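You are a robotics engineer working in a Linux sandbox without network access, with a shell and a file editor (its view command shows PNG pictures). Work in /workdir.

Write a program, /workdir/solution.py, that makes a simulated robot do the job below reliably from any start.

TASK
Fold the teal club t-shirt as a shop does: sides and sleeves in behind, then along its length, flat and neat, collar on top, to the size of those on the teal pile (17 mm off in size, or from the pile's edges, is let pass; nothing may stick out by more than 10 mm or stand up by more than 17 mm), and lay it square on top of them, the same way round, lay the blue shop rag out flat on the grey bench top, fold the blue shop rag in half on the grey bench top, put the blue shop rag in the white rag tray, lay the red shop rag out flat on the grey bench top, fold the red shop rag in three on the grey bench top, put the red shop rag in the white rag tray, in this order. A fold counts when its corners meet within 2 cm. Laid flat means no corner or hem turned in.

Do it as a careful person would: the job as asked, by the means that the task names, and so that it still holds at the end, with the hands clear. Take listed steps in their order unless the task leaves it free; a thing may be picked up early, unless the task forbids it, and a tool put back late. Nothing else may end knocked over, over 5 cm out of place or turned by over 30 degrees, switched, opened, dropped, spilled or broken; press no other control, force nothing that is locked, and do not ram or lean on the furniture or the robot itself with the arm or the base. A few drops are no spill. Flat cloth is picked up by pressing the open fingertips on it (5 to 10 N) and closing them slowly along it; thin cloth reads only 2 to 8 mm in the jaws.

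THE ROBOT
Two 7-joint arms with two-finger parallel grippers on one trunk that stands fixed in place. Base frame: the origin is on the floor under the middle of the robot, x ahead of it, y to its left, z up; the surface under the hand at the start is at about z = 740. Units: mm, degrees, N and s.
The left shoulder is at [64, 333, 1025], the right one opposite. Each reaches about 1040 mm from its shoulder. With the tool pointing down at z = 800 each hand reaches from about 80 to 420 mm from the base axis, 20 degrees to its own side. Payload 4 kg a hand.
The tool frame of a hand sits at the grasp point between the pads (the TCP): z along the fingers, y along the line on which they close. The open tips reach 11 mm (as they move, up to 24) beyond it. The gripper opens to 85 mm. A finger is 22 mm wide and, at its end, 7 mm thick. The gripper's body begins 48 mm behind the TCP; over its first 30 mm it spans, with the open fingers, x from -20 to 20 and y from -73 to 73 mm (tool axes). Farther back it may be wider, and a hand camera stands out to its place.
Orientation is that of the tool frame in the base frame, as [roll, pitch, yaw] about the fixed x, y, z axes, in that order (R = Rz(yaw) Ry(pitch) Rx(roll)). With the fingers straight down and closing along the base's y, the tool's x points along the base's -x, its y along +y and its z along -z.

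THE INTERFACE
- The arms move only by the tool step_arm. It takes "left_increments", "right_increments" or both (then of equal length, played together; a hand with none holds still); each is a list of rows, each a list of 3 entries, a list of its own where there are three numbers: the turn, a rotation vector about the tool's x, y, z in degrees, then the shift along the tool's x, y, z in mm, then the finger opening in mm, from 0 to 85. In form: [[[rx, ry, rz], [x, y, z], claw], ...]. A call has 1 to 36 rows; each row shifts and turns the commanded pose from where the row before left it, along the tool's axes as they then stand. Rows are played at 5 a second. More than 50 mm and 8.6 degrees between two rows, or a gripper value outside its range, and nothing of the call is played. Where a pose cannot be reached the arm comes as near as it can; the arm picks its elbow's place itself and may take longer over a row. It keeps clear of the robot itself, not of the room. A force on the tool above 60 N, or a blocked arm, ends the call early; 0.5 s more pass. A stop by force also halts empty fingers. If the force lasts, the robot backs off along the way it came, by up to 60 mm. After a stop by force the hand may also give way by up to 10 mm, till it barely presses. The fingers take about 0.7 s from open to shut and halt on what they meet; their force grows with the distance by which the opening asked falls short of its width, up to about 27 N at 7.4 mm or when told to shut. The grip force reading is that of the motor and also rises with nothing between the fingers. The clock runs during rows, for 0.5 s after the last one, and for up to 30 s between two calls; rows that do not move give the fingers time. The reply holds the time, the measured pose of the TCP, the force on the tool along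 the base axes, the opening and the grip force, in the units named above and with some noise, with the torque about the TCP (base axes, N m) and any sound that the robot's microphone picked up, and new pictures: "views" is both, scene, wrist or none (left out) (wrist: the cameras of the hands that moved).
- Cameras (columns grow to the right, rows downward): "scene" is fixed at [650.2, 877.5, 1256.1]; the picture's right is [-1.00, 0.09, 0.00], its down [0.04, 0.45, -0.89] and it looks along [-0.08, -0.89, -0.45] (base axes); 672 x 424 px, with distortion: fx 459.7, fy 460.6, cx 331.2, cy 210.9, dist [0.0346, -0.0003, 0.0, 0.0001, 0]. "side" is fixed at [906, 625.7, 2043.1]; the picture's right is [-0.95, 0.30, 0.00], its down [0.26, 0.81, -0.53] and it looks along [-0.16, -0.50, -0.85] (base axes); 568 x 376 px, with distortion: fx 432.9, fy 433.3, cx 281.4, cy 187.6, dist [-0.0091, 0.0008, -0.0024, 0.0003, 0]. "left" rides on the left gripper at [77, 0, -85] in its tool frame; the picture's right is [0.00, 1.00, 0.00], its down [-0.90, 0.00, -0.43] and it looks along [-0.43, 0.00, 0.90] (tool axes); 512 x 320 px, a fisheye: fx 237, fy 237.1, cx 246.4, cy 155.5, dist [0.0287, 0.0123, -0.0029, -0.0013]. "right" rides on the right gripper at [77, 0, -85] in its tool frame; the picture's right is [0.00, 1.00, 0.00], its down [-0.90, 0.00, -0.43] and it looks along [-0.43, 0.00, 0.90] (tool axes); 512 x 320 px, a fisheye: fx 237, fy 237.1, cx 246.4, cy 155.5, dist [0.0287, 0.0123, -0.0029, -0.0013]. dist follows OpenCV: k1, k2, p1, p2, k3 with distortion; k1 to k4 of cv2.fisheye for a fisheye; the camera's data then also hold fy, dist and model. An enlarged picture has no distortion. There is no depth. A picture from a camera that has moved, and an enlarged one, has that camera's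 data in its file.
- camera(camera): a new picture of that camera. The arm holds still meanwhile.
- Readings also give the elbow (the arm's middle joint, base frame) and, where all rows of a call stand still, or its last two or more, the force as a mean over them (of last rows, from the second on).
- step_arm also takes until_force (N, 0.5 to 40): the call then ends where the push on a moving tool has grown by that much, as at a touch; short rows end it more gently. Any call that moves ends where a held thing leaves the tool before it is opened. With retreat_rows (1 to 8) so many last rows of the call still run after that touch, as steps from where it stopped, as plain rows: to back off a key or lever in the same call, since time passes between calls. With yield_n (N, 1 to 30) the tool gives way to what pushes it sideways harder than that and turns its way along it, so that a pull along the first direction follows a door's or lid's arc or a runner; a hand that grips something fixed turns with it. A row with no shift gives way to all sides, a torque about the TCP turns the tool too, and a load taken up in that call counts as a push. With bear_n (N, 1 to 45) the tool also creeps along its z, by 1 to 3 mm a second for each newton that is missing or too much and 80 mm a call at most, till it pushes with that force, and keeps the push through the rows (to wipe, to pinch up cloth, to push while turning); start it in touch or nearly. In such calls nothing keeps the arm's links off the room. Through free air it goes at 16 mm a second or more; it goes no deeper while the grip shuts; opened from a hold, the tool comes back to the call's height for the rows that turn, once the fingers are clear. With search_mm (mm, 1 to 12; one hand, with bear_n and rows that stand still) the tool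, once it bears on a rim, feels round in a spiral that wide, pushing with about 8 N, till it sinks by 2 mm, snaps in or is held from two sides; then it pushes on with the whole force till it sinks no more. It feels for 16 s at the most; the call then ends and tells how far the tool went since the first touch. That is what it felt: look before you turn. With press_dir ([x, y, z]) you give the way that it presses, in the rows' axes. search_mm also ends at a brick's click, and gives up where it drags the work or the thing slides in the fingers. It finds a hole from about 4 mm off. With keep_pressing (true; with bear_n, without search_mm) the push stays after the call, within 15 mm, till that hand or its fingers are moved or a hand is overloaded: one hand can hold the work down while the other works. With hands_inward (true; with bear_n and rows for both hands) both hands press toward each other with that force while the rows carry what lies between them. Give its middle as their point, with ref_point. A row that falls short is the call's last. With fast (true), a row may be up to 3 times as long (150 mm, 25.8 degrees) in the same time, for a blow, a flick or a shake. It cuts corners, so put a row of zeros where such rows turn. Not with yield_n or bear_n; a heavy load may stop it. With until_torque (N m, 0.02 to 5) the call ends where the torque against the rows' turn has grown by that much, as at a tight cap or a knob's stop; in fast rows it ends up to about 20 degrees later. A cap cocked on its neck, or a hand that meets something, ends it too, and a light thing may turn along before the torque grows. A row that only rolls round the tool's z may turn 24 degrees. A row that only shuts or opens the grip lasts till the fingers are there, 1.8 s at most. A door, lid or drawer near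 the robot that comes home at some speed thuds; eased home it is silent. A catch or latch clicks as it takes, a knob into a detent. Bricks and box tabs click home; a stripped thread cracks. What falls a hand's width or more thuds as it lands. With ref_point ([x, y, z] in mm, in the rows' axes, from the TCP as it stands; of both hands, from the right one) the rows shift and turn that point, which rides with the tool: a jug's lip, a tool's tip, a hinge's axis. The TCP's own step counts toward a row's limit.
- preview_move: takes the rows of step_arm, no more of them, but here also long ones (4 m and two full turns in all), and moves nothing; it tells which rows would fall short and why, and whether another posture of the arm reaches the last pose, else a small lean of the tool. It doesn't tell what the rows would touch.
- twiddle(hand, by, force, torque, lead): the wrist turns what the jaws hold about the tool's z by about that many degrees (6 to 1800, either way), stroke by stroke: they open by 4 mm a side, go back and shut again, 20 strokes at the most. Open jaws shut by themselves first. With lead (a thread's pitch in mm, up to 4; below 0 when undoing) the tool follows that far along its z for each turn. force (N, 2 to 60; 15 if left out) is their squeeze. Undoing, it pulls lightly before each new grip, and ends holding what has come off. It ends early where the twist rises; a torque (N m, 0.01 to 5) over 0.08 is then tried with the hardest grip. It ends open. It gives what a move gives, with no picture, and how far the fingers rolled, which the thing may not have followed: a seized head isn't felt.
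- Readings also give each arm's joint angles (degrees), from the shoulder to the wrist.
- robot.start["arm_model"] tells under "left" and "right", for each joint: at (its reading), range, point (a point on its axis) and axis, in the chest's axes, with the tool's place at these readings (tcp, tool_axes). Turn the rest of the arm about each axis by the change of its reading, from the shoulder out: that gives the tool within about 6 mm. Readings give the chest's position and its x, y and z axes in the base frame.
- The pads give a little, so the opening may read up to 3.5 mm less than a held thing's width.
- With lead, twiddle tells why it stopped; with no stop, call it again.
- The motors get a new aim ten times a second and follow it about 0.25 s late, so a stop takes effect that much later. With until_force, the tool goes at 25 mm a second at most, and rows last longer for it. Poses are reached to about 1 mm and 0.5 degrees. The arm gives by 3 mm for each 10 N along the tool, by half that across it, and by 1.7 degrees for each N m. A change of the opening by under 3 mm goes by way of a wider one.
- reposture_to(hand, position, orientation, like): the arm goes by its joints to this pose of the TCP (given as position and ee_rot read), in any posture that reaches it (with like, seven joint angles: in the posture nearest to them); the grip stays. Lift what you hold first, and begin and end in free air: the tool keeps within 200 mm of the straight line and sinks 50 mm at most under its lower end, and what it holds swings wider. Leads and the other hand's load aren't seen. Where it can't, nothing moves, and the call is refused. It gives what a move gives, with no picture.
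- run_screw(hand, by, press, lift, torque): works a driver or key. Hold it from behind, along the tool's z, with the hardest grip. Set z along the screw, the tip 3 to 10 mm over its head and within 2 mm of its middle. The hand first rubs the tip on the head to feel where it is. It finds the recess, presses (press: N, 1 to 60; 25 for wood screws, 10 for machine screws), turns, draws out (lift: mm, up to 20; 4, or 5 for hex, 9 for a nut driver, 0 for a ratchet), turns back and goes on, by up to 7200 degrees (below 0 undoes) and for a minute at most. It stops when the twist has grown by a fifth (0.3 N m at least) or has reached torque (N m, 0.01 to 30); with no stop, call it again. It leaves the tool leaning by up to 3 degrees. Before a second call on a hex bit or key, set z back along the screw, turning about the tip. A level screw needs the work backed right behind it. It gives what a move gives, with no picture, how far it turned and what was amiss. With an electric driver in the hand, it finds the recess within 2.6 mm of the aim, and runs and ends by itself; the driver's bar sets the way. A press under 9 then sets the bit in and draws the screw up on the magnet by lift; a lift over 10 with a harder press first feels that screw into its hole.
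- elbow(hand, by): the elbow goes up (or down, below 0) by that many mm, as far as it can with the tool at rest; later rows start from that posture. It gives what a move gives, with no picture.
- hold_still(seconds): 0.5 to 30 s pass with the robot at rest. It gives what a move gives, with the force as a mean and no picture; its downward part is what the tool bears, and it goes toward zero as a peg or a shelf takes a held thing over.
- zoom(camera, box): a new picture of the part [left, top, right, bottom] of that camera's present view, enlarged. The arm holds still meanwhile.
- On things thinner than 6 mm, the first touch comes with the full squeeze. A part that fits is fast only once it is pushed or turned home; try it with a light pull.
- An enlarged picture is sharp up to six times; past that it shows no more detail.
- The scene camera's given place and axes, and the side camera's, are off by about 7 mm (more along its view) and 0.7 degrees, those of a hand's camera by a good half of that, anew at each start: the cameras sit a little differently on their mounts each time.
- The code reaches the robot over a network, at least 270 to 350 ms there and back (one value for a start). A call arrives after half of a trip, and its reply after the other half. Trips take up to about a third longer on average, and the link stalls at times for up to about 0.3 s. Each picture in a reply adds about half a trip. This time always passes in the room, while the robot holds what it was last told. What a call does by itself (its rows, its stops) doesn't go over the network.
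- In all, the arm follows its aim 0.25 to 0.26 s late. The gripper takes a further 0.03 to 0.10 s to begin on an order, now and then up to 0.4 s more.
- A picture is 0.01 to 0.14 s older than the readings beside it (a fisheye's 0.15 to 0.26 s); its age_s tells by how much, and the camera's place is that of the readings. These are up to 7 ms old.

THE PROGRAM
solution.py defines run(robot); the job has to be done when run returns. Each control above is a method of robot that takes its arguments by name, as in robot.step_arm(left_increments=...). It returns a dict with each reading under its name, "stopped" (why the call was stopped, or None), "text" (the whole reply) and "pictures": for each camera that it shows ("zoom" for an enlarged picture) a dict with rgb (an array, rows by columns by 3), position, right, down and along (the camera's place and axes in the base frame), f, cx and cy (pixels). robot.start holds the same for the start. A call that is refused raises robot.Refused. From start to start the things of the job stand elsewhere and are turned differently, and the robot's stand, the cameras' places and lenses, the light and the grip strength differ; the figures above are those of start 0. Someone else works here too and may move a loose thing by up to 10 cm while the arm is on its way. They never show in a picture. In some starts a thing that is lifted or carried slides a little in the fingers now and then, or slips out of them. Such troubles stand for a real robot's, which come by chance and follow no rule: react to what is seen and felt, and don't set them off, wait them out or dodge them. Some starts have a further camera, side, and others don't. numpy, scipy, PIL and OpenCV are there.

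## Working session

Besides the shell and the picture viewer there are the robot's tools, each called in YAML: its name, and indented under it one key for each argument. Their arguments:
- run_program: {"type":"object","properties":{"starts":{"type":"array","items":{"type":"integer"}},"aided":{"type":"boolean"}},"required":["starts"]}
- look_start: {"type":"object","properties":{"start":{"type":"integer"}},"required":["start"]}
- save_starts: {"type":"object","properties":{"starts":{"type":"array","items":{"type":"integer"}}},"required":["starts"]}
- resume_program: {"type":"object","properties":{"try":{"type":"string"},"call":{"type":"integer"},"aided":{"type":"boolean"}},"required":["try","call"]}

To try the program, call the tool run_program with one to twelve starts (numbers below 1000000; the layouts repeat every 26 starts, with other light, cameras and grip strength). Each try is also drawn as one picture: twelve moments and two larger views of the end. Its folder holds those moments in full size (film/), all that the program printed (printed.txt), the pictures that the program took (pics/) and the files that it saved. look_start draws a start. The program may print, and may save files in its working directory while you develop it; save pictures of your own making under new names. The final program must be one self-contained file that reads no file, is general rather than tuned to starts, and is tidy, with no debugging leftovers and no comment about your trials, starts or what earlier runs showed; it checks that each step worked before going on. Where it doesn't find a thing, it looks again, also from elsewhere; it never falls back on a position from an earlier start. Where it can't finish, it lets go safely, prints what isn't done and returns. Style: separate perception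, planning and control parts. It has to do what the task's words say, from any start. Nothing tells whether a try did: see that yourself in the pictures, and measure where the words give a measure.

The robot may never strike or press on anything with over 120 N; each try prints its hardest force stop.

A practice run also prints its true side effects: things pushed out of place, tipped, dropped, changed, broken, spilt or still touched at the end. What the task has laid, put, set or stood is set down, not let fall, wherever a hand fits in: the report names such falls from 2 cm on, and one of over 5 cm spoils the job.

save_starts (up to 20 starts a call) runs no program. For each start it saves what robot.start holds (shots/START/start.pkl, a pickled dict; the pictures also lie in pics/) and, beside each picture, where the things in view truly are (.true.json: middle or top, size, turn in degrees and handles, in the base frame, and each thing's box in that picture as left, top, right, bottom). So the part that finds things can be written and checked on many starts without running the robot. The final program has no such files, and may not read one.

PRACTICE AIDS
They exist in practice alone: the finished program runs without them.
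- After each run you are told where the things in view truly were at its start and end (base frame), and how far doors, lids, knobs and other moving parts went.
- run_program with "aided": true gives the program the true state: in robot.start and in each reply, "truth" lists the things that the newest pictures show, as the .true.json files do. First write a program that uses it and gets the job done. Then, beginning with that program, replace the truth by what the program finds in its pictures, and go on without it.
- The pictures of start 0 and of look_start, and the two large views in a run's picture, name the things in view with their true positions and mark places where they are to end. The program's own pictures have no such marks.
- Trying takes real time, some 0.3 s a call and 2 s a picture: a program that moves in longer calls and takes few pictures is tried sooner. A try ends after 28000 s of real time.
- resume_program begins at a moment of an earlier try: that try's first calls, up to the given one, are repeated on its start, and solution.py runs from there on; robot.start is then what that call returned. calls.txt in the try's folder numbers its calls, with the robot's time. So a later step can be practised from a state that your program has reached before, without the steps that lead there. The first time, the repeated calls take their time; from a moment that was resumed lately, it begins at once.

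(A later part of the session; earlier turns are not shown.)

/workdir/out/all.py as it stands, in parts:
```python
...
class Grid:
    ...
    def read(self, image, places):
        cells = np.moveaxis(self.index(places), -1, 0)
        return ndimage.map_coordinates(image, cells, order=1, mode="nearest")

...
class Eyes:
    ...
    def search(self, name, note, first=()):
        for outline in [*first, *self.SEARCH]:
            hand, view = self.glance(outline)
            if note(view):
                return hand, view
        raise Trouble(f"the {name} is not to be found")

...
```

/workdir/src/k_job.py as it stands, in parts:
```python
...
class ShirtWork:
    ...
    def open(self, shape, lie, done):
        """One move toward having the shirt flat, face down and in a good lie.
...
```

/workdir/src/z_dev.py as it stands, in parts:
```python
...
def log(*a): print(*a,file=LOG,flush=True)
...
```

View /workdir/out/c.png

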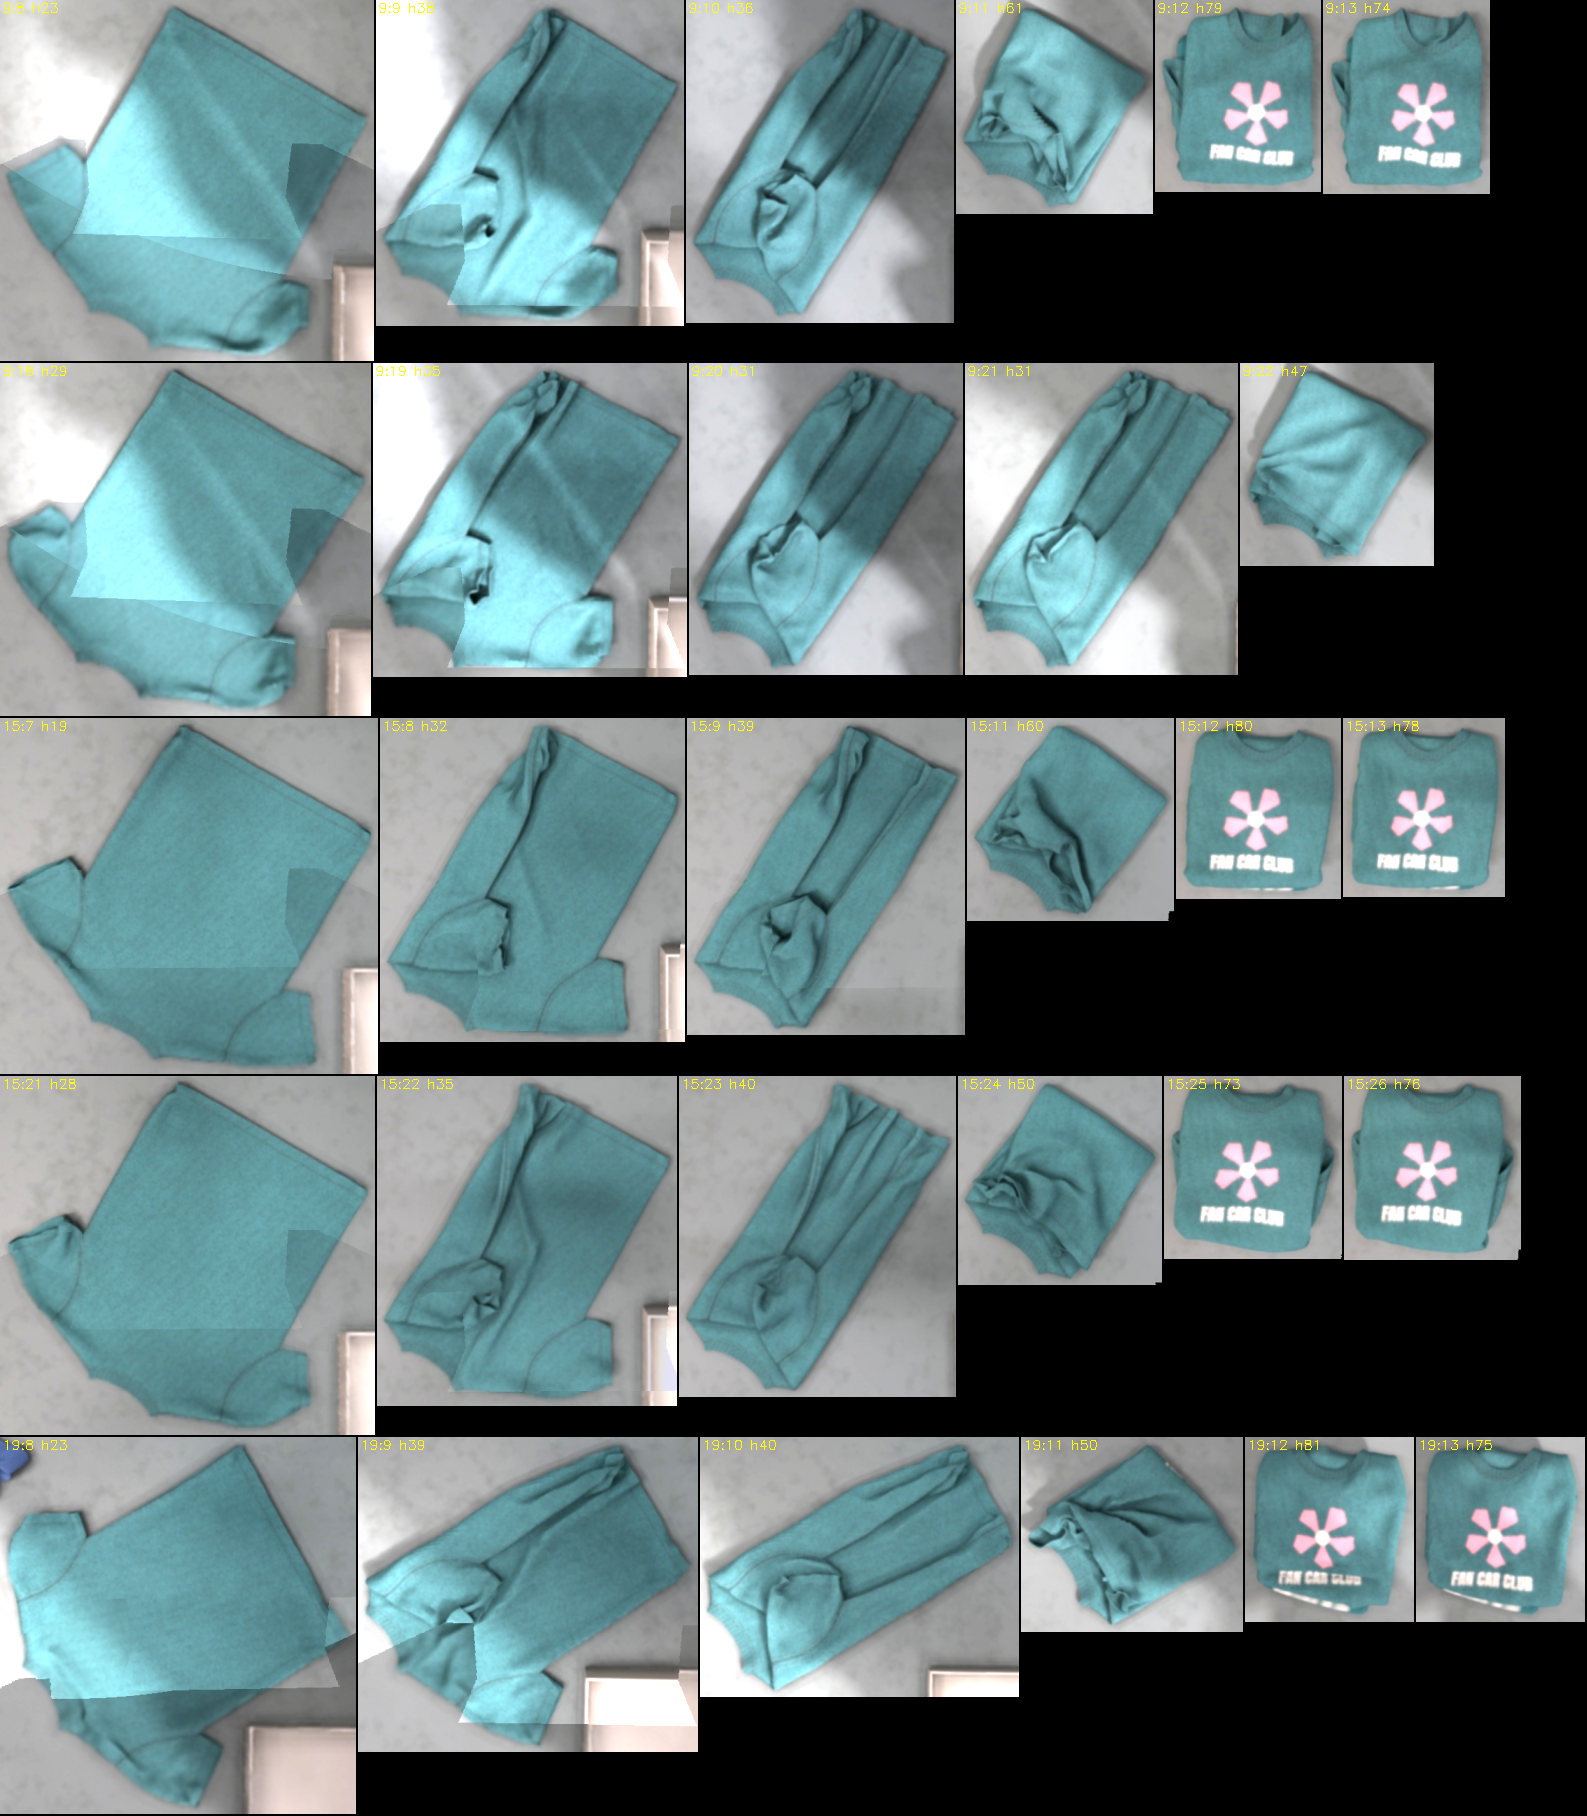

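```bash
cd /workdir && for s in 0 3 5 7 2 8 9 15 19 1; do echo == $s; grep -E "^(VAR|LIES|PLAN fold the (first|second)|CREASE)" runs/023_start$s/log.txt | cut -c1-200 | sed 's/PLAN fold the //'; done; grep -A9 -m1 "PLAN fold the first" runs/023_start15/log.txt | cut -c1-220;  grep -A9 -m1 "PLAN fold the first" runs/023_start0/log.txt | cut -c1-220
```

```text
== 0
VAR side0 hem0 pile0 pat1 clear0 dw38
LIES 192:320,-40,15 241:300,40,0 210:340,-100,30 211:320,100,-15 263:360,0,15
first side #65 r [391. 216.] [195.   0.  -0.] -> [452.  -6.] [195.  -8.  29.] l [677. 226.] [195.   0.  -0.] -> [705. 127.] [195.   6.  24.]
CREASE [85.5 83.5 80.5 80.5 81.5 84.5 85.5 84.5 85.5 86.5 86.5 84.5]
second side #77 r [ 518. -234.] [197.  -0.   0.] -> [444.  10.] [197.   9. -29.] l [767. -88.] [197.  29.   9.] -> [730.  34.] [197.   9. -29.]
VAR side2 hem1 pile1 pat0 clear0 dw38
first side #237 r [411. 185.] [193.   0.  -0.] -> [445.  39.] [193.  -7.  29.] l [689. 221.] [193.   0.  -0.] -> [712. 123.] [193.   7.  25.]
CREASE [101.5 102.5 103.5 101.5 101.5 102.5 103.5 103.5 102.5 105.5 103.5 101.5]
second side #249 r [ 505. -212.] [194.  -0.   0.] -> [443.  36.] [194.   7. -29.] l [761. -79.] [194.  29.   7.] -> [729.  46.] [194.   7. -29.]
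== 3
VAR side3 hem0 pile1 pat1 clear1 dw38
LIES 214:280,20,0 186:300,-40,15 218:340,40,-15 215:340,-80,30 190:340,100,-30
first side #89 r [369. 212.] [196.   0.  -0.] -> [431.   0.] [196. -11.  38.] l [653. 236.] [196.   0.  -0.] -> [684. 127.] [196.   6.  33.]
CREASE [89.5 88.5 85.5 84.5 84.5 86.5 87.5 88.5 88.5 88.5 86.5 85.5]
second side #100 r [ 496. -227.] [197.  -0.   0.] -> [418.  21.] [197.  12. -38.] l [743. -77.] [197.  29.   9.] -> [705.  44.] [197.  12. -38.]
== 5
VAR side0 hem1 pile1 pat0 clear0 dw36
LIES 197:320,-40,15 249:300,20,0 200:340,120,-30 214:340,-100,30 201:360,180,-45
first side #43 r [367. 219.] [199.   0.  -0.] -> [443.  -2.] [199. -10.  28.] l [656. 237.] [199.   0.  -0.] -> [684. 154.] [199.  -1.  26.]
CREASE [83.5 86.5 86.5 88.5 90.5 90.5 90.5 90.5 88.5 87.5 84.5 78.5]
second side #54 r [ 525. -217.] [200.  -0.   0.] -> [437.  20.] [200.  10. -28.] l [759. -49.] [200.  28.  10.] -> [722.  52.] [200.  10. -28.]
VAR side2 hem2 pile2 pat1 clear0 dw36
first side #150 r [394. 216.] [196.   0.  -0.] -> [460.  -9.] [196.  -8.  29.] l [681. 228.] [196.   0.  -0.] -> [710. 131.] [196.   6.  24.]
CREASE [ 99.5 101.5  99.5  96.5  95.5 100.5  99.5  96.5  95.5 101.5 101.5 100.5]
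second side #162 r [ 526. -218.] [197.  -0.   0.] -> [453.  26.] [197.   9. -29.] l [772. -68.] [197.  29.   9.] -> [739.  43.] [197.   9. -29.]
== 7
VAR side1 hem2 pile1 pat0 clear1 dw38
LIES 198:340,-80,30 234:340,-20,15 238:380,-120,45 188:300,20,15 307:340,60,0
first side #48 r [261.  -6.] [258.   0.  -0.] -> [479. -52.] [258. -29.   6.] l [382. 253.] [78.  0.  0.] -> [479. 233.] [ 78. -29.   6.]
CREASE [104.5 105.5 105.5 105.5 106.5 106.5 106.5 106.5 106.5 104.5  97.5  98.5]
second side #57 r [699. -95.] [259.  -0.   0.] -> [436. -43.] [259.  29.  -6.] l [677. 193.] [79.  0.  0.] -> [560. 216.] [79. 29. -6.]
VAR side3 hem0 pile2 pat1 clear1 dw38
== 2
VAR side2 hem2 pile0 pat1 clear0 dw38
LIES 265:340,140,-30 319:340,0,15 298:380,180,-45 269:280,140,-30 inf:360,-60,30 251:320,200,-30
first side #56 l [565. 316.] [149.  -0.   0.] -> [455. 131.] [149.  15.  26.] r [772. 119.] [174.  30.  -3.] -> [724.  37.] [174.  15.  26.]
CREASE [100.5 100.5  99.5  98.5  99.5 100.5 100.5  99.5  99.5  96.5  92.5  86.5]
second side #65 l [344. -70.] [150.   0.   0.] -> [475. 153.] [150. -15. -26.] r [ 623. -145.] [150.   0.   0.] -> [680. -48.] [150.   4. -17.]
VAR side0 hem0 pile1 pat0 clear0 dw38
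first side #162 l [557. 322.] [147.  13.  -8.] -> [423. 114.] [147.  16.  25.] r [740.  91.] [147.  38. -24.] -> [706.  38.] [147.  16.  25.]
CREASE [89.5 88.5 85.5 83.5 84.5 83.5 84.5 86.5 86.5 86.5 82.5 79.5]
second side #171 l [312. -75.] [148.   0.   0.] -> [443. 131.] [148. -16. -25.] r [ 587. -162.] [148.   0.   0.] -> [641. -77.] [148.  -2. -19.]
== 8
VAR side2 hem0 pile2 pat0 clear0 dw38
LIES 272:400,260,-45 316:480,240,-60 inf:400,40,30 inf:460,-40,45 inf:460,300,-60 302:540,280,-75 354:560,220,-75 inf:540,-120,60 inf:460,20,45 307:540,340,-75
first side #67 l [650. 305.] [135.  -0.   0.] -> [509. 165.] [135.  21.  21.] r [810.  70.] [160.  42. -15.] -> [739.   1.] [160.  21.  21.]
CREASE [102.5 101.5  98.5  97.5  98.5  97.5  96.5  93.5  90.5  85.5  77.5  68.5]
second side #76 l [348.  -8.] [133.   0.   0.] -> [535. 165.] [133. -22. -20.] r [ 596. -154.] [133.   0.   0.] -> [666. -89.] [133.  -2. -13.]
VAR side0 hem1 pile3 pat1 clear0 dw38
first side #157 l [641. 336.] [137.  -0.   0.] -> [496. 180.] [137.  20.  22.] r [808. 105.] [162.  43. -14.] -> [733.  25.] [162.  20.  22.]
CREASE [78.5 79.5 76.5 76.5 75.5 75.5 76.5 76.5 71.5 67.5 60.5 51.5]
second side #166 l [337.   3.] [136.   0.   0.] -> [495. 167.] [136. -21. -22.] r [ 593. -127.] [136.   0.   0.] -> [639. -80.] [136.  -7. -16.]
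== 9
VAR side3 hem1 pile2 pat0 clear1 dw36
LIES 263:360,0,15 215:340,160,-30 238:320,40,15 inf:380,-60,30 355:360,80,0 236:380,200,-45
first side #89 l [571. 283.] [151.  -0.   0.] -> [456.  79.] [151.  20.  35.] r [780.  86.] [176.  30.  -2.] -> [730.  -3.] [176.  20.  35.]
CREASE [89.5 87.5 86.5 83.5 84.5 85.5 84.5 83.5 79.5 70.5 64.5 60.5]
second side #98 l [ 340. -117.] [149.   0.   0.] -> [472. 102.] [149. -21. -34.] r [ 616. -197.] [149.   0.   0.] -> [ 675. -101.] [149.   5. -25.]
VAR side1 hem2 pile3 pat1 clear1 dw36
first side #181 l [581. 280.] [149.  -0.   0.] -> [470.  94.] [149.  15.  26.] r [785.  78.] [174.  30.  -3.] -> [742.   5.] [174.  15.  26.]
CREASE [104.5 104.5 102.5 102.5 102.5 102.5 101.5 100.5  97.5  93.5  85.5  73.5]
second side #190 l [360. -99.] [148.   0.   0.] -> [494. 115.] [148. -16. -25.] r [ 633. -186.] [148.   0.   0.] -> [696. -86.] [148.   4. -18.]
== 15
VAR side2 hem1 pile3 pat1 clear0 dw36
LIES 233:340,200,-30 272:400,200,-45 313:360,60,15 259:280,200,-30 inf:360,0,30 301:320,100,15
first side #67 l [577. 335.] [150.  -0.   0.] -> [455. 125.] [150.  15.  26.] r [777. 124.] [175.  30.  -3.] -> [735.  52.] [175.  15.  26.]
CREASE [100.5 100.5  98.5  96.5  97.5  98.5  98.5  98.5  95.5  91.5  87.5  81.5]
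second side #76 l [352. -66.] [150.   0.   0.] -> [483. 158.] [150. -15. -26.] r [ 633. -137.] [150.   0.   0.] -> [685. -48.] [150.   7. -16.]
VAR side0 hem2 pile0 pat0 clear0 dw36
first side #203 l [582. 330.] [150.  -0.   0.] -> [465. 126.] [150.  15.  26.] r [785. 124.] [175.  30.  -3.] -> [743.  50.] [175.  15.  26.]
CREASE [84.5 83.5 79.5 77.5 76.5 76.5 77.5 77.5 77.5 74.5 67.5 72.5]
second side #212 l [360. -71.] [149.   0.   0.] -> [476. 125.] [149. -15. -26.] r [ 636. -148.] [149.   0.   0.] -> [679. -75.] [149.   4. -18.]
== 19
VAR side3 hem2 pile3 pat1 clear1 dw38
LIES inf:400,280,-45 395:560,260,-75 inf:380,60,30 inf:460,-20,45 inf:600,220,-75 inf:560,-120,60 408:480,260,-60 inf:420,20,45 inf:660,220,-75 inf:440,320,-60 inf:660,-160,75 inf:520,-80,60
VAR side1 hem0 pile0 pat0 clear1 dw38
first side #70 l [743. 261.] [122.  -0.   0.] -> [551. 143.] [122.  26.  16.] r [831. -12.] [147.  38. -25.] -> [751. -62.] [147.  26.  16.]
CREASE [82.5 83.5 82.5 81.5 82.5 84.5 85.5 84.5 79.5 75.5 69.5 66.5]
second side #79 l [358.  18.] [122.   0.   0.] -> [558. 143.] [122. -25. -16.] r [ 574. -175.] [122.   0.   0.] -> [ 641. -134.] [122. -11. -11.]
VAR side0 hem1 pile1 pat1 clear1 dw38
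== 1
VAR side1 hem1 pile0 pat1 clear1 dw36
LIES 287:360,20,15 231:340,180,-30 inf:380,-40,30 274:400,180,-45 272:320,60,15 361:360,100,0
first side #82 l [775. 190.] [107.   4. -14.] -> [558. 123.] [107.  29.   9.] r [792. -97.] [132.  20. -22.] -> [ 699. -125.] [132.  29.   9.]
CREASE [92.5 89.5 85.5 82.5 82.5 80.5 77.5 73.5 70.5 67.5 63.5 56.5]
second side #89 l [336.  56.] [103.   0.   0.] -> [577. 111.] [103. -29.  -7.] r [ 483. -191.] [283.   0.   0.] -> [ 558. -174.] [283. -29.  -7.]
PLAN fold the first side #67 l [577. 335.] [150.  -0.   0.] -> [455. 125.] [150.  15.  26.] r [777. 124.] [175.  30.  -3.] -> [735.  52.] [175.  15.  26.]
  #68 step_arm 19  t 216.2 l [570 324 769] F[0.4 0.1 0.2] w35.5 q[ 3 46  4] r [763 116 776] F[0.1 0.8 1.9] w36.3 q[46 77 28]
  #69 step_arm 11 {'bear_n': 7} t 225.3 l [571 323 766] F[-0.6  0.1  6.9] w3.9 q[ 3 46  4] r [769 114 768] F[-1.3 -0.9  8.2] w4.6 q[45 79 28]
PINCHED 3.9 4.6
  #70 step_arm 16  t 229.4 l [448 116 770] F[ 0.4 -0.7  0.3] w2.4 q[64 49 24] r [726  42 770] F[1.2 0.8 1.9] w2.8 q[20 63 -4]
LAID 2.4 2.8
  #71 step_arm 4  t 231.4 l [448 115 826] F[ 0.5 -0.3 -0.1] w29.6 q[64 42 24] r [726  44 822] F[0.3 0.8 0.8] w29.9 q[21 59 -2]
  #72 step_arm 16  t 235.5 l [ 396   92 1131] F[0.5 0.8 0.6] w85.3 q[63  8 27] r [ 392 -382 1081] F[-0.2  0.5  1.1] w85.1 q[ 2  4 12]
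  #73 camera left  t 
  #74 step_arm 7  t 238.7 l [ 572    3 1043] F[-0.7 -0.2 -0.4] w85.3 q[48 37 28] r [ 390 -379 1081] F[ 0.8 -0.1 -0.2] w85.1 q[ 2  3 11]
PLAN fold the first side #65 r [391. 216.] [195.   0.  -0.] -> [452.  -6.] [195.  -8.  29.] l [677. 226.] [195.   0.  -0.] -> [705. 127.] [195.   6.  24.]
  #66 reposture_to 0  t 209.3 l [648 342 890] F[ 0.3 -0.4 -0.8] w85.4 q[-1 45  0]
  #67 reposture_to 0  t 212.4 r [394 206 890] F[-0.1 -0.4  0. ] w85.0 q[58 52 -1]
  #68 step_arm 4  t 214.2 r [392 206 771] F[-0.2 -0.1 -0.3] w36.6 q[58 59 -1]
  #69 step_arm 6  t 216.2 l [681 216 771] F[ 0.9 -0.2 -0.3] w35.8 q[11 59  1]
  #70 step_arm 11 {'bear_n': 7} t 225.1 l [682 215 766] F[ 0.4 -1.   6.1] w2.9 q[11 59  1] r [394 208 766] F[-0.6 -0.7  7.9] w6.3 q[58 60 -1]
PINCHED 6.3 2.9
  #71 step_arm 16  t 229.1 l [701 119 769] F[-0.6  1.   4.2] w2.4 q[33 72 14] r [454 -18 766] F[-0.2  0.5  4.6] w2.7 q[  2  52 -28]
LAID 2.7 2.4
  #72 step_arm 7  t 233.2 l [707  99 822] F[-0.3 -0.3 -0.4] w19.7 q[33 73 15] r [458 -38 820] F[-0.2 -0.1  0.2] w20.2 q[ -1  45 -29]
```

```bash
cd /workdir && for s in 0 1 2 3 5 7 8 9 11 14 15 19; do f=runs/023_start$s; echo "$s $(head -1 $f/log.txt | awk '{print strftime("%H:%M:%S",$NF)}') $(stat -c %y $f/log.txt | cut -c12-19) $(grep -E '^  #' $f/log.txt | grep -oE ' t [0-9.]+' | tail -1) pics $(grep -cE ' (zoom|camera) ' $f/log.txt)"; done; ls runs/023_start1 | head -50; grep -E "PLAN (fold the hem|put the t)" runs/023_start{0,3,5,7,1,8,9,15,19}/log.txt | cut -c10-200
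```

```text
0 19:39:34 20:47:03  t 966.8 pics 80
1 19:39:18 20:11:55  t 441.1 pics 40
2 19:39:33 20:26:25  t 671.8 pics 56
3 19:39:34 20:12:11  t 462.6 pics 43
5 19:38:28 20:28:07  t 661.4 pics 61
7 19:39:31 20:41:56  t 835.3 pics 67
8 19:38:30 20:29:03  t 676.0 pics 71
9 19:38:30 20:32:32  t 745.8 pics 64
11 19:38:26 20:14:34  t 485.4 pics 48
14 19:38:31 20:22:20  t 615.2 pics 45
15 19:39:32 20:43:44  t 843.8 pics 77
19 19:38:30 20:51:00  t 919.0 pics 74
calls.txt
film
film.png
log.txt
o01.jpg
o02.jpg
o03.jpg
o04.jpg
o05.jpg
o06.jpg
o07.jpg
o08.jpg
o09.jpg
o10.jpg
o11.jpg
o12.jpg
o13.jpg
o14.jpg
pics
printed.txt
s01.pkl
s02.pkl
s03.pkl
s04.pkl
s05.pkl
s06.pkl
s07.pkl
s08.pkl
s09.pkl
s10.pkl
s11.pkl
s12.pkl
s13.pkl
s14.pkl
solution.py
start0/log.txt:PLAN fold the hem up #90 r [761.  19.] [261.   5.  30.] -> [397. -83.] [261.  20.  20.] l [724. 145.] [286.   0.  -0.] -> [363.  45.] [286.  29.   8.]
start0/log.txt:PLAN put the t-shirt on the pile #104 l [538.  81.] [282.   0.  -0.] -> [284. 478.] [283.   7.  -6.] r [566. -40.] [102.  -0.   0.] -> [313. 357.] [103.  21.  21.]
start0/log.txt:PLAN fold the hem up #256 r [765.  14.] [257.   7.  29.] -> [402. -66.] [257.  21.  18.] l [738. 143.] [282.   0.  -0.] -> [372.  63.] [282.  29.   6.]
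start0/log.txt:PLAN put the t-shirt on the pile #270 l [536.  85.] [279.  -4.  -1.] -> [278. 477.] [282.   7.  -6.] r [557. -38.] [99. -4. -1.] -> [306. 356.] [102.  21.  21.]
start3/log.txt:PLAN fold the hem up #113 r [733.  25.] [262.   2.  15.] -> [386. -80.] [262.  26.   7.] l [700. 153.] [287.   0.  -0.] -> [343.  45.] [287.  33.  -7.]
start3/log.txt:PLAN put the t-shirt on the pile #128 l [499.  88.] [286.  -4.  -1.] -> [380. 472.] [262.  22.  -5.] r [539. -29.] [106.  -4.  -1.] -> [368. 348.] [82. 26. -1.]
start5/log.txt:PLAN fold the hem up #61 r [752.  46.] [263.   3.  30.] -> [393. -73.] [263.  19.  22.] l [696. 167.] [288.   0.  -0.] -> [366.  57.] [288.  28.   9.]
start5/log.txt:PLAN put the t-shirt on the pile #78 l [513.  88.] [285.  -4.  -1.] -> [341. 465.] [265.  17.  -6.] r [544. -32.] [105.  -4.  -1.] -> [329. 341.] [85. 26. 14.]
start5/log.txt:PLAN fold the hem up #175 r [774.  14.] [260.   5.  30.] -> [417. -79.] [260.  23.  21.] l [745. 143.] [285.   0.  -0.] -> [379.  48.] [285.  29.   8.]
start5/log.txt:PLAN put the t-shirt on the pile #189 l [537.  85.] [284.  -4.  -1.] -> [334. 464.] [265.   0.   0.] r [571. -35.] [104.  -4.  -1.] -> [329. 340.] [85.  2.  6.]
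start7/log.txt:PLAN fold the hem up #64 r [599. 224.] [189.  15.   2.] -> [ 498. -124.] [189.   8.  29.] l [473. 265.] [189.  30.   5.] -> [370. -91.] [189.  24.  24.]
start7/log.txt:PLAN put the t-shirt on the pile #76 l [415.  58.] [164.  -1.  -4.] -> [279. 487.] [118.   5.  -1.] r [535.  27.] [164. -30.   4.] -> [339. 378.] [118.   7.  40.]
start1/log.txt:PLAN fold the hem up #104 r [ 550. -193.] [191.  29.   6.] -> [481. 173.] [191.  23. -23.] l [ 678. -159.] [166.  15.  -4.] -> [613. 187.] [166. -10. -34.]
start1/log.txt:PLAN put the t-shirt on the pile #114 l [636.  66.] [192.  -0.   0.] -> [421. 583.] [278.  25.   3.] r [516.  31.] [192.  29.   6.] -> [446. 462.] [278.  18.  35.]
start8/log.txt:PLAN fold the hem up #87 r [ 664. -119.] [221.  23.  20.] -> [406. 177.] [221.  20. -23.] l [751. -19.] [196.  14.   4.] -> [517. 250.] [196.  -1. -47.]
start8/log.txt:PLAN put the t-shirt on the pile #101 l [600. 156.] [227.  -3.   3.] -> [383. 539.] [270.   0.   0.] r [522.  60.] [227.  18.  25.] -> [390. 414.] [270.  -2.  32.]
start8/log.txt:PLAN fold the hem up #183 r [648. -84.] [224.  32.  31.] -> [405. 167.] [224.  30.  -9.] l [727.  24.] [224.  11.  10.] -> [516. 242.] [224.  11. -34.]
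start8/log.txt:PLAN put the t-shirt on the pile #193 l [594. 161.] [226.  -3.   3.] -> [388. 539.] [270.  32.  -2.] r [513.  67.] [226.  18.  24.] -> [393. 415.] [270.  34.  32.]
start9/log.txt:PLAN fold the hem up #105 r [ 691. -127.] [238.  -0.   0.] -> [360.  76.] [238.  26. -16.] l [750.  -8.] [263.  -3. -30.] -> [439. 183.] [263.  11. -44.]
start9/log.txt:PLAN put the t-shirt on the pile #115 l [581. 103.] [242.  -4.   2.] -> [306. 541.] [275.   0.   0.] r [516.  -3.] [62. -4.  2.] -> [309. 417.] [95.  5. 14.]
start9/log.txt:PLAN fold the hem up #203 r [ 704. -125.] [238.  -0.   0.] -> [380.  78.] [238.  25. -16.] l [755.  -1.] [263.  -6. -45.] -> [468. 178.] [263.  19. -31.]
start9/log.txt:PLAN put the t-shirt on the pile #213 l [590. 109.] [241.  -4.   2.] -> [312. 541.] [275.  36. -13.] r [532.  -1.] [241.  11.  28.] -> [324. 418.] [275.  33.  19.]
start15/log.txt:PLAN fold the hem up #93 r [696. -85.] [238.  -0.   0.] -> [371. 117.] [238.  25. -16.] l [754.  35.] [263.  -4. -30.] -> [452. 222.] [263.  12. -45.]
start15/log.txt:PLAN put the t-shirt on the pile #103 l [570. 126.] [234.  -3.   2.] -> [428. 602.] [266.  35.  -2.] r [497.  25.] [234.  14.  27.] -> [419. 478.] [266.  37.  29.]
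start15/log.txt:PLAN fold the hem up #219 r [695. -86.] [237.  -0.   0.] -> [390. 111.] [237.  25. -16.] l [755.  32.] [262.  -4. -30.] -> [473. 214.] [262.  11. -45.]
start15/log.txt:PLAN put the t-shirt on the pile #229 l [593. 121.] [236.  -0.   0.] -> [425. 603.] [265.  25.  -2.] r [523.  19.] [236.  17.  25.] -> [415. 479.] [265.  27.  30.]
start19/log.txt:PLAN fold the hem up #86 r [ 638. -153.] [55. 17. 25.] -> [461. 157.] [ 55.  15. -26.] l [754. -90.] [185.  30.   3.] -> [574. 225.] [185.   1. -34.]
start19/log.txt:PLAN put the t-shirt on the pile #96 l [640. 115.] [215.  -0.   0.] -> [346. 564.] [253.  24.  -7.] r [547.  32.] [215.  25.  17.] -> [325. 441.] [253.  29.  24.]
```

```bash
cd /workdir && cat src/b_kin.py
```

```text
# ======================================================================================
# Kinematics
# ======================================================================================
# A pose is [x, y, z, yaw, lean_x, lean_y]: the TCP's place, the turn about the fingers
# (not wrapped, so that it also tells which way round the wrist goes) and the angle by
# which the fingers lean away from straight down, as a vector along the bench.

FINGERS_DOWN = np.diag([-1.0, 1.0, -1.0])
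CAMERA_ON_TOOL = np.array([77.0, 0.0, -85.0])
CAMERA_AXES = np.array([[0.0, 1.0, 0.0], [-0.902, 0.0, -0.432], [-0.432, 0.0, 0.902]])
HAND_BALLS = np.array([(0, 0, -240), (0, 0, -170), (0, 0, -110), (0, 0, -65), CAMERA_ON_TOOL,
                       (0, 45, -55), (0, -45, -55), (0, 0, -15), (0, 0, 22)], float)
BALL_RADII = np.array([52, 52, 52, 65, 55, 50, 50, 55, 50, 48, 48, 42, 28, 22, 22, 26, 18], float)
ROW_TURN = 7.9


def turn_matrix(axis, radians):
    x, y, z = axis
    c, s = math.cos(radians), math.sin(radians)
    k = 1 - c
    return np.array([[c + x * x * k, x * y * k - z * s, x * z * k + y * s],
                     [y * x * k + z * s, c + y * y * k, y * z * k - x * s],
                     [z * x * k - y * s, z * y * k + x * s, c + z * z * k]])


def lean_matrix(lean):
    size = math.hypot(lean[0], lean[1])
    if size < 1e-6:
        return np.eye(3)
    return turn_matrix((lean[1] / size, -lean[0] / size, 0.0), math.radians(size))


def tool_axes(pose):
    return lean_matrix(pose[4:6]) @ turn_matrix((0, 0, 1), math.radians(pose[3])) @ FINGERS_DOWN


def tool_at(place, yaw, lean=(0.0, 0.0), point=(0.0, 0.0, 0.0)):
    """The pose that puts a point of the tool at a place."""
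    pose = np.array([*place, yaw, *lean], float)
    pose[:3] -= tool_axes(pose) @ point
    return pose


def shifted(pose, xy=(0.0, 0.0), up=0.0):
    return pose + (*xy, up, 0.0, 0.0, 0.0)


def turn_vector(matrix):
    axis = 0.5 * np.array([matrix[2, 1] - matrix[1, 2], matrix[0, 2] - matrix[2, 0],
                           matrix[1, 0] - matrix[0, 1]])
    sine = length(axis)
    return axis if sine < 1e-9 else axis * math.atan2(sine, (np.trace(matrix) - 1) / 2) / sine


def fingertips(opening=0.0):
    """The point between the fingertips; they swing on arcs, so it depends on the opening."""
    return np.array([0.0, 0.0, 24.0 - 57.0 + math.sqrt(57.0 ** 2 - (opening / 2 - 5.0) ** 2)])


class Arm:
    """The joints of one arm."""

    def __init__(self, model, chest):
        self.at = np.array(model["at"], float)
        self.low, self.high = np.array(model["range"], float).T
        self.points = np.array(model["point"], float) + chest
        self.axes = np.array([unit(a) for a in model["axis"]])
        self.tcp = np.array(model["tcp"], float) + chest
        self.tool = Rotation.from_matrix(np.array(model["tool_axes"], float).T).as_matrix()
        self.shoulder = np.array([*self.points[0, :2], self.points[1, 2]])
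        self.upper = length(self.points[3] - self.shoulder)
        self.fore = length(self.points[5] - self.points[3])
        self.hand = length(self.tcp - self.points[5])
        self.roll_sense = np.sign(self.axes[6] @ self.tool[:, 2])
        self.base_sense = np.sign(self.axes[0, 2])

    def forward(self, joints):
        """The tool's place and axes, and each joint's point and axis."""
        turn, shift = np.eye(3), np.zeros(3)
        points, axes = np.empty((7, 3)), np.empty((7, 3))
        for i in range(7):
            points[i] = turn @ self.points[i] + shift
            axes[i] = turn @ self.axes[i]
            turn = turn @ turn_matrix(self.axes[i], math.radians(joints[i] - self.at[i]))
            shift = points[i] - turn @ self.points[i]
        return turn @ self.tcp + shift, turn @ self.tool, points, axes

    def solve(self, joints, pose, rounds=8, like=None):
        """The nearest joint angles for a pose, or None. With like, they are drawn toward these."""
        goal = tool_axes(pose)
        joints = np.array(joints, float)
        for done in range(rounds):
            tcp, tool, points, axes = self.forward(joints)
            miss = np.concatenate([(pose[:3] - tcp) / 1000, 0.3 * turn_vector(goal @ tool.T)])
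            drawing = like is not None and done < rounds - 6
            if length(miss) < 7e-4 and not drawing:
                return joints
            lever = tcp - points
            swing = axes[:, [1, 2, 0]] * lever[:, [2, 0, 1]] - axes[:, [2, 0, 1]] * lever[:, [1, 2, 0]]
            jacobian = np.vstack([swing.T / 1000, 0.3 * axes.T])
            wish = 0.4 * np.radians(like - joints) if drawing else np.zeros(7)
            free = np.ones(7)
            for _ in range(3):
                used = jacobian * free
                step = wish * free + used.T @ np.linalg.solve(
                    used @ used.T + 2e-5 * np.eye(6), miss - used @ wish)
                stuck = ((joints >= self.high - 2) & (step > 0)) | ((joints <= self.low + 2) & (step < 0))
                if not stuck.any():
                    break
                free[stuck] = 0
            step = np.degrees(step)
            joints = np.clip(joints + step * min(1.0, 15 / max(np.abs(step).max(), 1e-9)),
                             self.low + 2, self.high - 2)
        return None

    def upright(self, pose):
        """The arm's bearing and its three bends for a pose, with the elbow straight up."""
        fingers = tool_axes(pose)[:, 2]
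        wrist = pose[:3] - self.hand * fingers - self.shoulder
        out, span = math.hypot(wrist[0], wrist[1]), length(wrist)
        reach = min(span, self.upper + self.fore - 1)
        at_shoulder = math.acos(np.clip((self.upper ** 2 + reach ** 2 - self.fore ** 2) / (2 * self.upper * reach), -1, 1))
        at_elbow = math.acos(np.clip((reach ** 2 - self.upper ** 2 - self.fore ** 2) / (2 * self.upper * self.fore), -1, 1))
        dip = math.atan2(out, wrist[2]) - at_shoulder
        forearm = np.array([*(math.sin(dip + at_elbow) * unit(wrist[:2])), math.cos(dip + at_elbow)])
        bend = math.acos(np.clip(forearm @ fingers, -1, 1))
        return heading(wrist), math.degrees(dip), math.degrees(at_elbow), math.degrees(bend), span

    def natural(self, pose, swivel=0.0):
        """Joint angles for a pose with the elbow up (or swung aside by about swivel), or None."""
        bearing, dip, elbow, bend, _ = self.upright(pose)
        roll = self.roll_sense * (180 + bearing - pose[3])
        like = np.array([self.base_sense * bearing + swivel / 2, max(dip, 10), swivel, elbow, -swivel / 2, bend, roll])
        joints = self.solve(np.clip(like, self.low + 5, self.high - 5), pose, rounds=22, like=like)
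        return joints if joints is not None and abs(joints[6] - roll) < 150 else None

    def at_ease(self, pose):
        """Whether a pose leaves the joints some play."""
        _, _, _, bend, span = self.upright(pose)
        return bend < 104 and 262 < span < self.upper + self.fore - 25

    def posed(self, place, yaw, lean=(0.0, 0.0), point=(0.0, 0.0, 0.0)):
        """The pose that puts a point of the tool at a place, leaning as nearly so as the arm allows."""
        outward = unit(np.asarray(place[:2]) - self.shoulder[:2])
        for more in sorted(range(-45, 91, 3), key=abs):
            pose = tool_at(place, yaw, np.add(lean, more * outward), point)
            if self.at_ease(pose):
                break
        return pose

    def mid_yaw(self, xy):
        """The yaw at which the last joint stands in the middle of its range."""
        return 180 + heading(np.asarray(xy[:2]) - self.shoulder[:2])

    def yaws(self, xy, yaw, period=180.0):
        """Of the yaws that are alike, those that the last joint allows; the easiest first."""
        middle = self.mid_yaw(xy)
        nearest = wrap(yaw - middle, period)
        return [middle + off for off in (nearest, nearest - math.copysign(period, nearest)) if abs(off) < 160]

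    def pose_of(self, place, angles, joints):
        axes = Rotation.from_euler("xyz", angles, degrees=True).as_matrix()
        fingers = axes[:, 2]
        lean = math.degrees(math.acos(np.clip(-fingers[2], -1, 1))) * unit(fingers[:2])
        yaw = heading((lean_matrix(lean).T @ axes @ FINGERS_DOWN)[:, 0])
        expected = self.mid_yaw(place - self.hand * fingers) - self.roll_sense * joints[6]
        return tool_at(place, expected + wrap(yaw - expected), lean)

    def balls(self, joints):
        """The centres of balls that cover the arm; the last one is at the fingertips."""
        tcp, tool, points, _ = self.forward(joints)
        upper = self.shoulder + np.outer((0.3, 0.55, 0.8), points[3] - self.shoulder)
        fore = points[3] + np.outer((0, 0.25, 0.5, 0.75, 1), points[5] - points[3])
        return np.vstack([upper, fore, tcp + HAND_BALLS @ tool.T])

    def trace(self, joints, poses, most=115.0):
        """The joint angles at the last of these poses and the balls at each.

        None if a pose is out of reach, or if the shoulder would twist by more than most.
        """
        balls = []
        for pose in poses:
            joints = self.solve(joints, pose)
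            if joints is None or np.abs(joints[[0, 2]]).max() > most:
                return None
            balls.append(self.balls(joints))
        return joints, np.array(balls)

    def sweep(self, first, last):
        """The balls on the way from one posture to another by the joints."""
        return np.array([self.balls(joints) for joints in np.linspace(first, last, 12)])


def in_step(starts, ways, pace):
    """Cuts the ways of one or both hands into rows that keep step with each other."""
    rows = {h: [] for h in ways}
    last = dict(starts)
    for i, step in enumerate(np.broadcast_to(pace, len(next(iter(ways.values()))))):
        changes = {h: ways[h][i] - last[h] for h in ways}
        count = max(math.ceil(max(length(c[:3]) / step, length(c[3:]) / ROW_TURN, 1) - 1e-6) for c in changes.values())
        for h in ways:
            rows[h] += [last[h] + changes[h] * k / count for k in range(1, count + 1)]
            last[h] = ways[h][i]
    return rows


def arms_apart(first, second):
    """The least gap between two arms, or just their hands, along their rows of balls."""
    gaps = np.linalg.norm(first[..., :, None, :] - second[..., None, :, :], axis=-1)
    radii = BALL_RADII[-first.shape[-2]:]
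    return (gaps - radii[:, None] - radii).min() - 14
```

```bash
cd /workdir && cat > tools/t_pile.py <<'E'
import sys,re,ast,numpy as np
np.set_printoptions(precision=0,suppress=True,linewidth=200)
for s in sys.argv[2:]:
    L=open(f'runs/{sys.argv[1]}_start{s}/log.txt').read().split('\n');var='';seen=0;boxes=[]
    for i,l in enumerate(L):
        if l.startswith('VAR'): var=l[4:22];seen=0
        if l.startswith('BOX'): boxes.append(l)
        if l.startswith('PILE'):
            P=ast.literal_eval(l[5:]);p=max(P,key=lambda t:(t.get('middle') or t.get('centre'))[2]) if P else None
            if p is None: continue
            k=L[i-1];m=re.search(r'(\[\[.*\]\]) (\[.*\]) open \S+ top (\S+)',k)
            if not m: continue
            C=np.array(ast.literal_eval(m[1]));N=np.array(ast.literal_eval(m[2]));c=np.array(p.get('middle') or p.get('centre'));a=np.radians((p.get('turn') or p.get('yaw') or p.get('turned'))+90);R=np.array([[np.cos(a),-np.sin(a),0],[np.sin(a),np.cos(a),0],[0,0,1]])
            b=next(x for x in L[i:] if x.startswith('BOX'));v=[np.array([float(q) for q in g.split()]) for g in re.findall(r'\[([^\]]*)\]',b)]
            prev=[np.array([float(q) for q in g.split()]) for g in re.findall(r'\[([^\]]*)\]',boxes[-1])]
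            print(s,var,'packet',prev[1] if not seen else '','neck',(N-c)@R-(0,0,11),'hem',*((C[:2]-c)@R-(0,0,11)),'top',float(m[3])-782,'| seen',v[1],v[2],v[3],'pile err',(v[4]-c[:2])@R[:2,:2]);seen+=1
E
grep -m1 ^PILE runs/023_start0/log.txt; python3 tools/t_pile.py 023 0 1 2 3 5 7 8 9 15 19
```

```text
PILE [{'name': 'folded club t-shirt', 'centre': [379.0, 444.0, 750.0], 'size': [189.0, 229.0, 21.0], 'yaw': -80.0, 'tilt': 0, 'foot_top_z': [738.0, 762.0]}]
0 side0 hem0 pile0 p packet [225. 190.] neck [108. -13.  11.] hem [66. 53. 27.] [ 75. -37.  26.] top 30.0 | seen [226. 206.] [-110.  -99.] [117. 107.] pile err [-10.  -9.]
0 side0 hem0 pile0 p packet  neck [110. -12.   9.] hem [72. 55. 26.] [ 76. -36.  25.] top 27.0 | seen [227. 203.] [-108.  -98.] [119. 105.] pile err [-10.  -9.]
0 side2 hem1 pile1 p packet [227. 182.] neck [108. -15.  10.] hem [57. 31. 34.] [ 62. -46.  24.] top 37.0 | seen [234. 194.] [-109.  -98.] [125.  96.] pile err [-11.  -9.]
0 side2 hem1 pile1 p packet  neck [110. -16.   7.] hem [59. 31. 31.] [ 64. -46.  23.] top 33.0 | seen [238. 192.] [-112.  -98.] [125.  94.] pile err [-11.  -9.]
1 side1 hem1 pile0 p packet [222. 194.] neck [112.  17.   4.] hem [75. 96.  8.] [ 79. -76.  34.] top 34.0 | seen [233. 214.] [-117. -102.] [116. 112.] pile err [-1. -1.]
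1 side1 hem1 pile0 p packet  neck [111.  19.   0.] hem [75. 97.  4.] [ 82. -77.  31.] top 34.0 | seen [232. 215.] [-117. -103.] [115. 112.] pile err [-1. -1.]
2 side2 hem2 pile0 p packet [219. 185.] neck [102. -11.  22.] hem [65. 38. 27.] [ 69. -55.  24.] top 37.0 | seen [228. 206.] [-109. -107.] [119. 100.] pile err [-7. -1.]
2 side2 hem2 pile0 p packet  neck [106. -11.  22.] hem [66. 37. 26.] [ 72. -54.  24.] top 32.0 | seen [232. 206.] [-108. -107.] [123.  98.] pile err [-7. -1.]
3 side3 hem0 pile1 p packet [230. 186.] neck [112.  10.   2.] hem [ 46. 103.  17.] [ 75. -34.  25.] top 34.0 | seen [233. 212.] [-108.  -99.] [126. 112.] pile err [-8.  1.]
3 side3 hem0 pile1 p packet  neck [111.   8.   1.] hem [ 48. 104.  11.] [ 77. -35.  25.] top 31.0 | seen [234. 211.] [-108. -100.] [126. 111.] pile err [-8.  1.]
5 side0 hem1 pile1 p packet [216. 199.] neck [113. -20.   2.] hem [66. 84. 25.] [ 72. -55.  22.] top 36.0 | seen [226. 213.] [-102. -105.] [124. 108.] pile err [-7.  1.]
5 side0 hem1 pile1 p packet  neck [113. -19.  -2.] hem [66. 85. 22.] [ 71. -55.  22.] top 32.0 | seen [226. 212.] [-102. -105.] [124. 107.] pile err [-7.  1.]
5 side2 hem2 pile2 p packet [224. 187.] neck [106.  13.  20.] hem [36. 87. 26.] [ 51. -28.  26.] top 35.0 | seen [243. 202.] [-121.  -94.] [122. 108.] pile err [-6.  1.]
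5 side2 hem2 pile2 p packet  neck [108.  13.  20.] hem [35. 88. 23.] [ 49. -27.  27.] top 32.0 | seen [247. 201.] [-124.  -92.] [123. 109.] pile err [-6.  1.]
7 side1 hem2 pile1 p packet [226. 182.] neck [114.  -1.   4.] hem [55. 46. 36.] [ 70. -84.  22.] top 38.0 | seen [231. 211.] [-107. -112.] [124.  99.] pile err [-5. -0.]
7 side1 hem2 pile1 p packet  neck [115.   0.   1.] hem [57. 49. 32.] [ 68. -86.  22.] top 34.0 | seen [234. 209.] [-108. -111.] [126.  98.] pile err [-5. -0.]
8 side2 hem0 pile2 p packet [226. 198.] neck [87. 23. 22.] hem [58. 98. -6.] [ 74. -82.  25.] top 33.0 | seen [234. 231.] [-119. -113.] [115. 119.] pile err [-9. -4.]
8 side2 hem0 pile2 p packet  neck [90. 22. 22.] hem [58. 98. -6.] [ 76. -85.  22.] top 29.0 | seen [238. 231.] [-120. -114.] [118. 118.] pile err [-9. -4.]
8 side0 hem1 pile3 p packet [232. 203.] neck [112.  19.  13.] hem [56. 44. 24.] [ 56. -83.  22.] top 34.0 | seen [241. 217.] [-115. -102.] [126. 115.] pile err [-8. -3.]
8 side0 hem1 pile3 p packet  neck [112.  20.  12.] hem [58. 45. 24.] [ 59. -84.  22.] top 30.0 | seen [241. 216.] [-115. -101.] [126. 115.] pile err [-8. -3.]
9 side3 hem1 pile2 p packet [236. 194.] neck [101. -52.  22.] hem [ 41. 112.   5.] [ 37. -35.  29.] top 37.0 | seen [255. 214.] [-129. -107.] [126. 107.] pile err [-11.  -5.]
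9 side3 hem1 pile2 p packet  neck [100. -47.  22.] hem [ 37. 115.  -4.] [ 38. -31.  27.] top 32.0 | seen [257. 216.] [-130. -106.] [127. 110.] pile err [-11.  -5.]
15 side2 hem1 pile3 p packet [231. 191.] neck [112.   6.  -1.] hem [64. 95. 20.] [ 65. -61.  22.] top 38.0 | seen [231. 206.] [-107. -104.] [124. 102.] pile err [-9. -1.]
15 side2 hem1 pile3 p packet  neck [111.   7.  -3.] hem [66. 98. 20.] [ 68. -61.  22.] top 36.0 | seen [231. 205.] [-106. -102.] [125. 103.] pile err [-9. -1.]
15 side0 hem2 pile0 p packet [234. 194.] neck [113.  14.  -7.] hem [ 32. 100.  -4.] [  47. -101.  -13.] top 31.0 | seen [239. 231.] [-121. -122.] [118. 109.] pile err [2. 5.]
15 side0 hem2 pile0 p packet  neck [114.  15.  -9.] hem [ 29. 100.  -4.] [  46. -101.  -13.] top 34.0 | seen [240. 231.] [-122. -122.] [118. 109.] pile err [2. 5.]
19 side1 hem0 pile0 p packet [234. 193.] neck [109.  37.   9.] hem [42. 91. 20.] [ 77. -78.  23.] top 39.0 | seen [232. 231.] [-102. -106.] [129. 125.] pile err [-7. -6.]
19 side1 hem0 pile0 p packet  neck [110.  38.   5.] hem [42. 91. 19.] [ 77. -81.  22.] top 33.0 | seen [233. 233.] [-102. -109.] [131. 124.] pile err [-7. -6.]
```

```bash
cd /workdir && ls runs/023_start15/film/ && python3 -c "
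import cv2,numpy as np
ims=[]
for s in (0,1,3,5,8,15):
    im=cv2.imread(f'runs/023_start{s}/film.png');print(im.shape);ims.append(im)
"
```

```text
00_0s.png
01_22s.png
02_69s.png
03_98s.png
04_145s.png
05_184s.png
06_271s.png
07_341s.png
08_478s.png
09_598s.png
10_786s.png
11_845s.png
(1000, 1280, 3)
(1000, 1280, 3)
(1000, 1280, 3)
(1000, 1280, 3)
(1000, 1280, 3)
(1000, 1280, 3)
```

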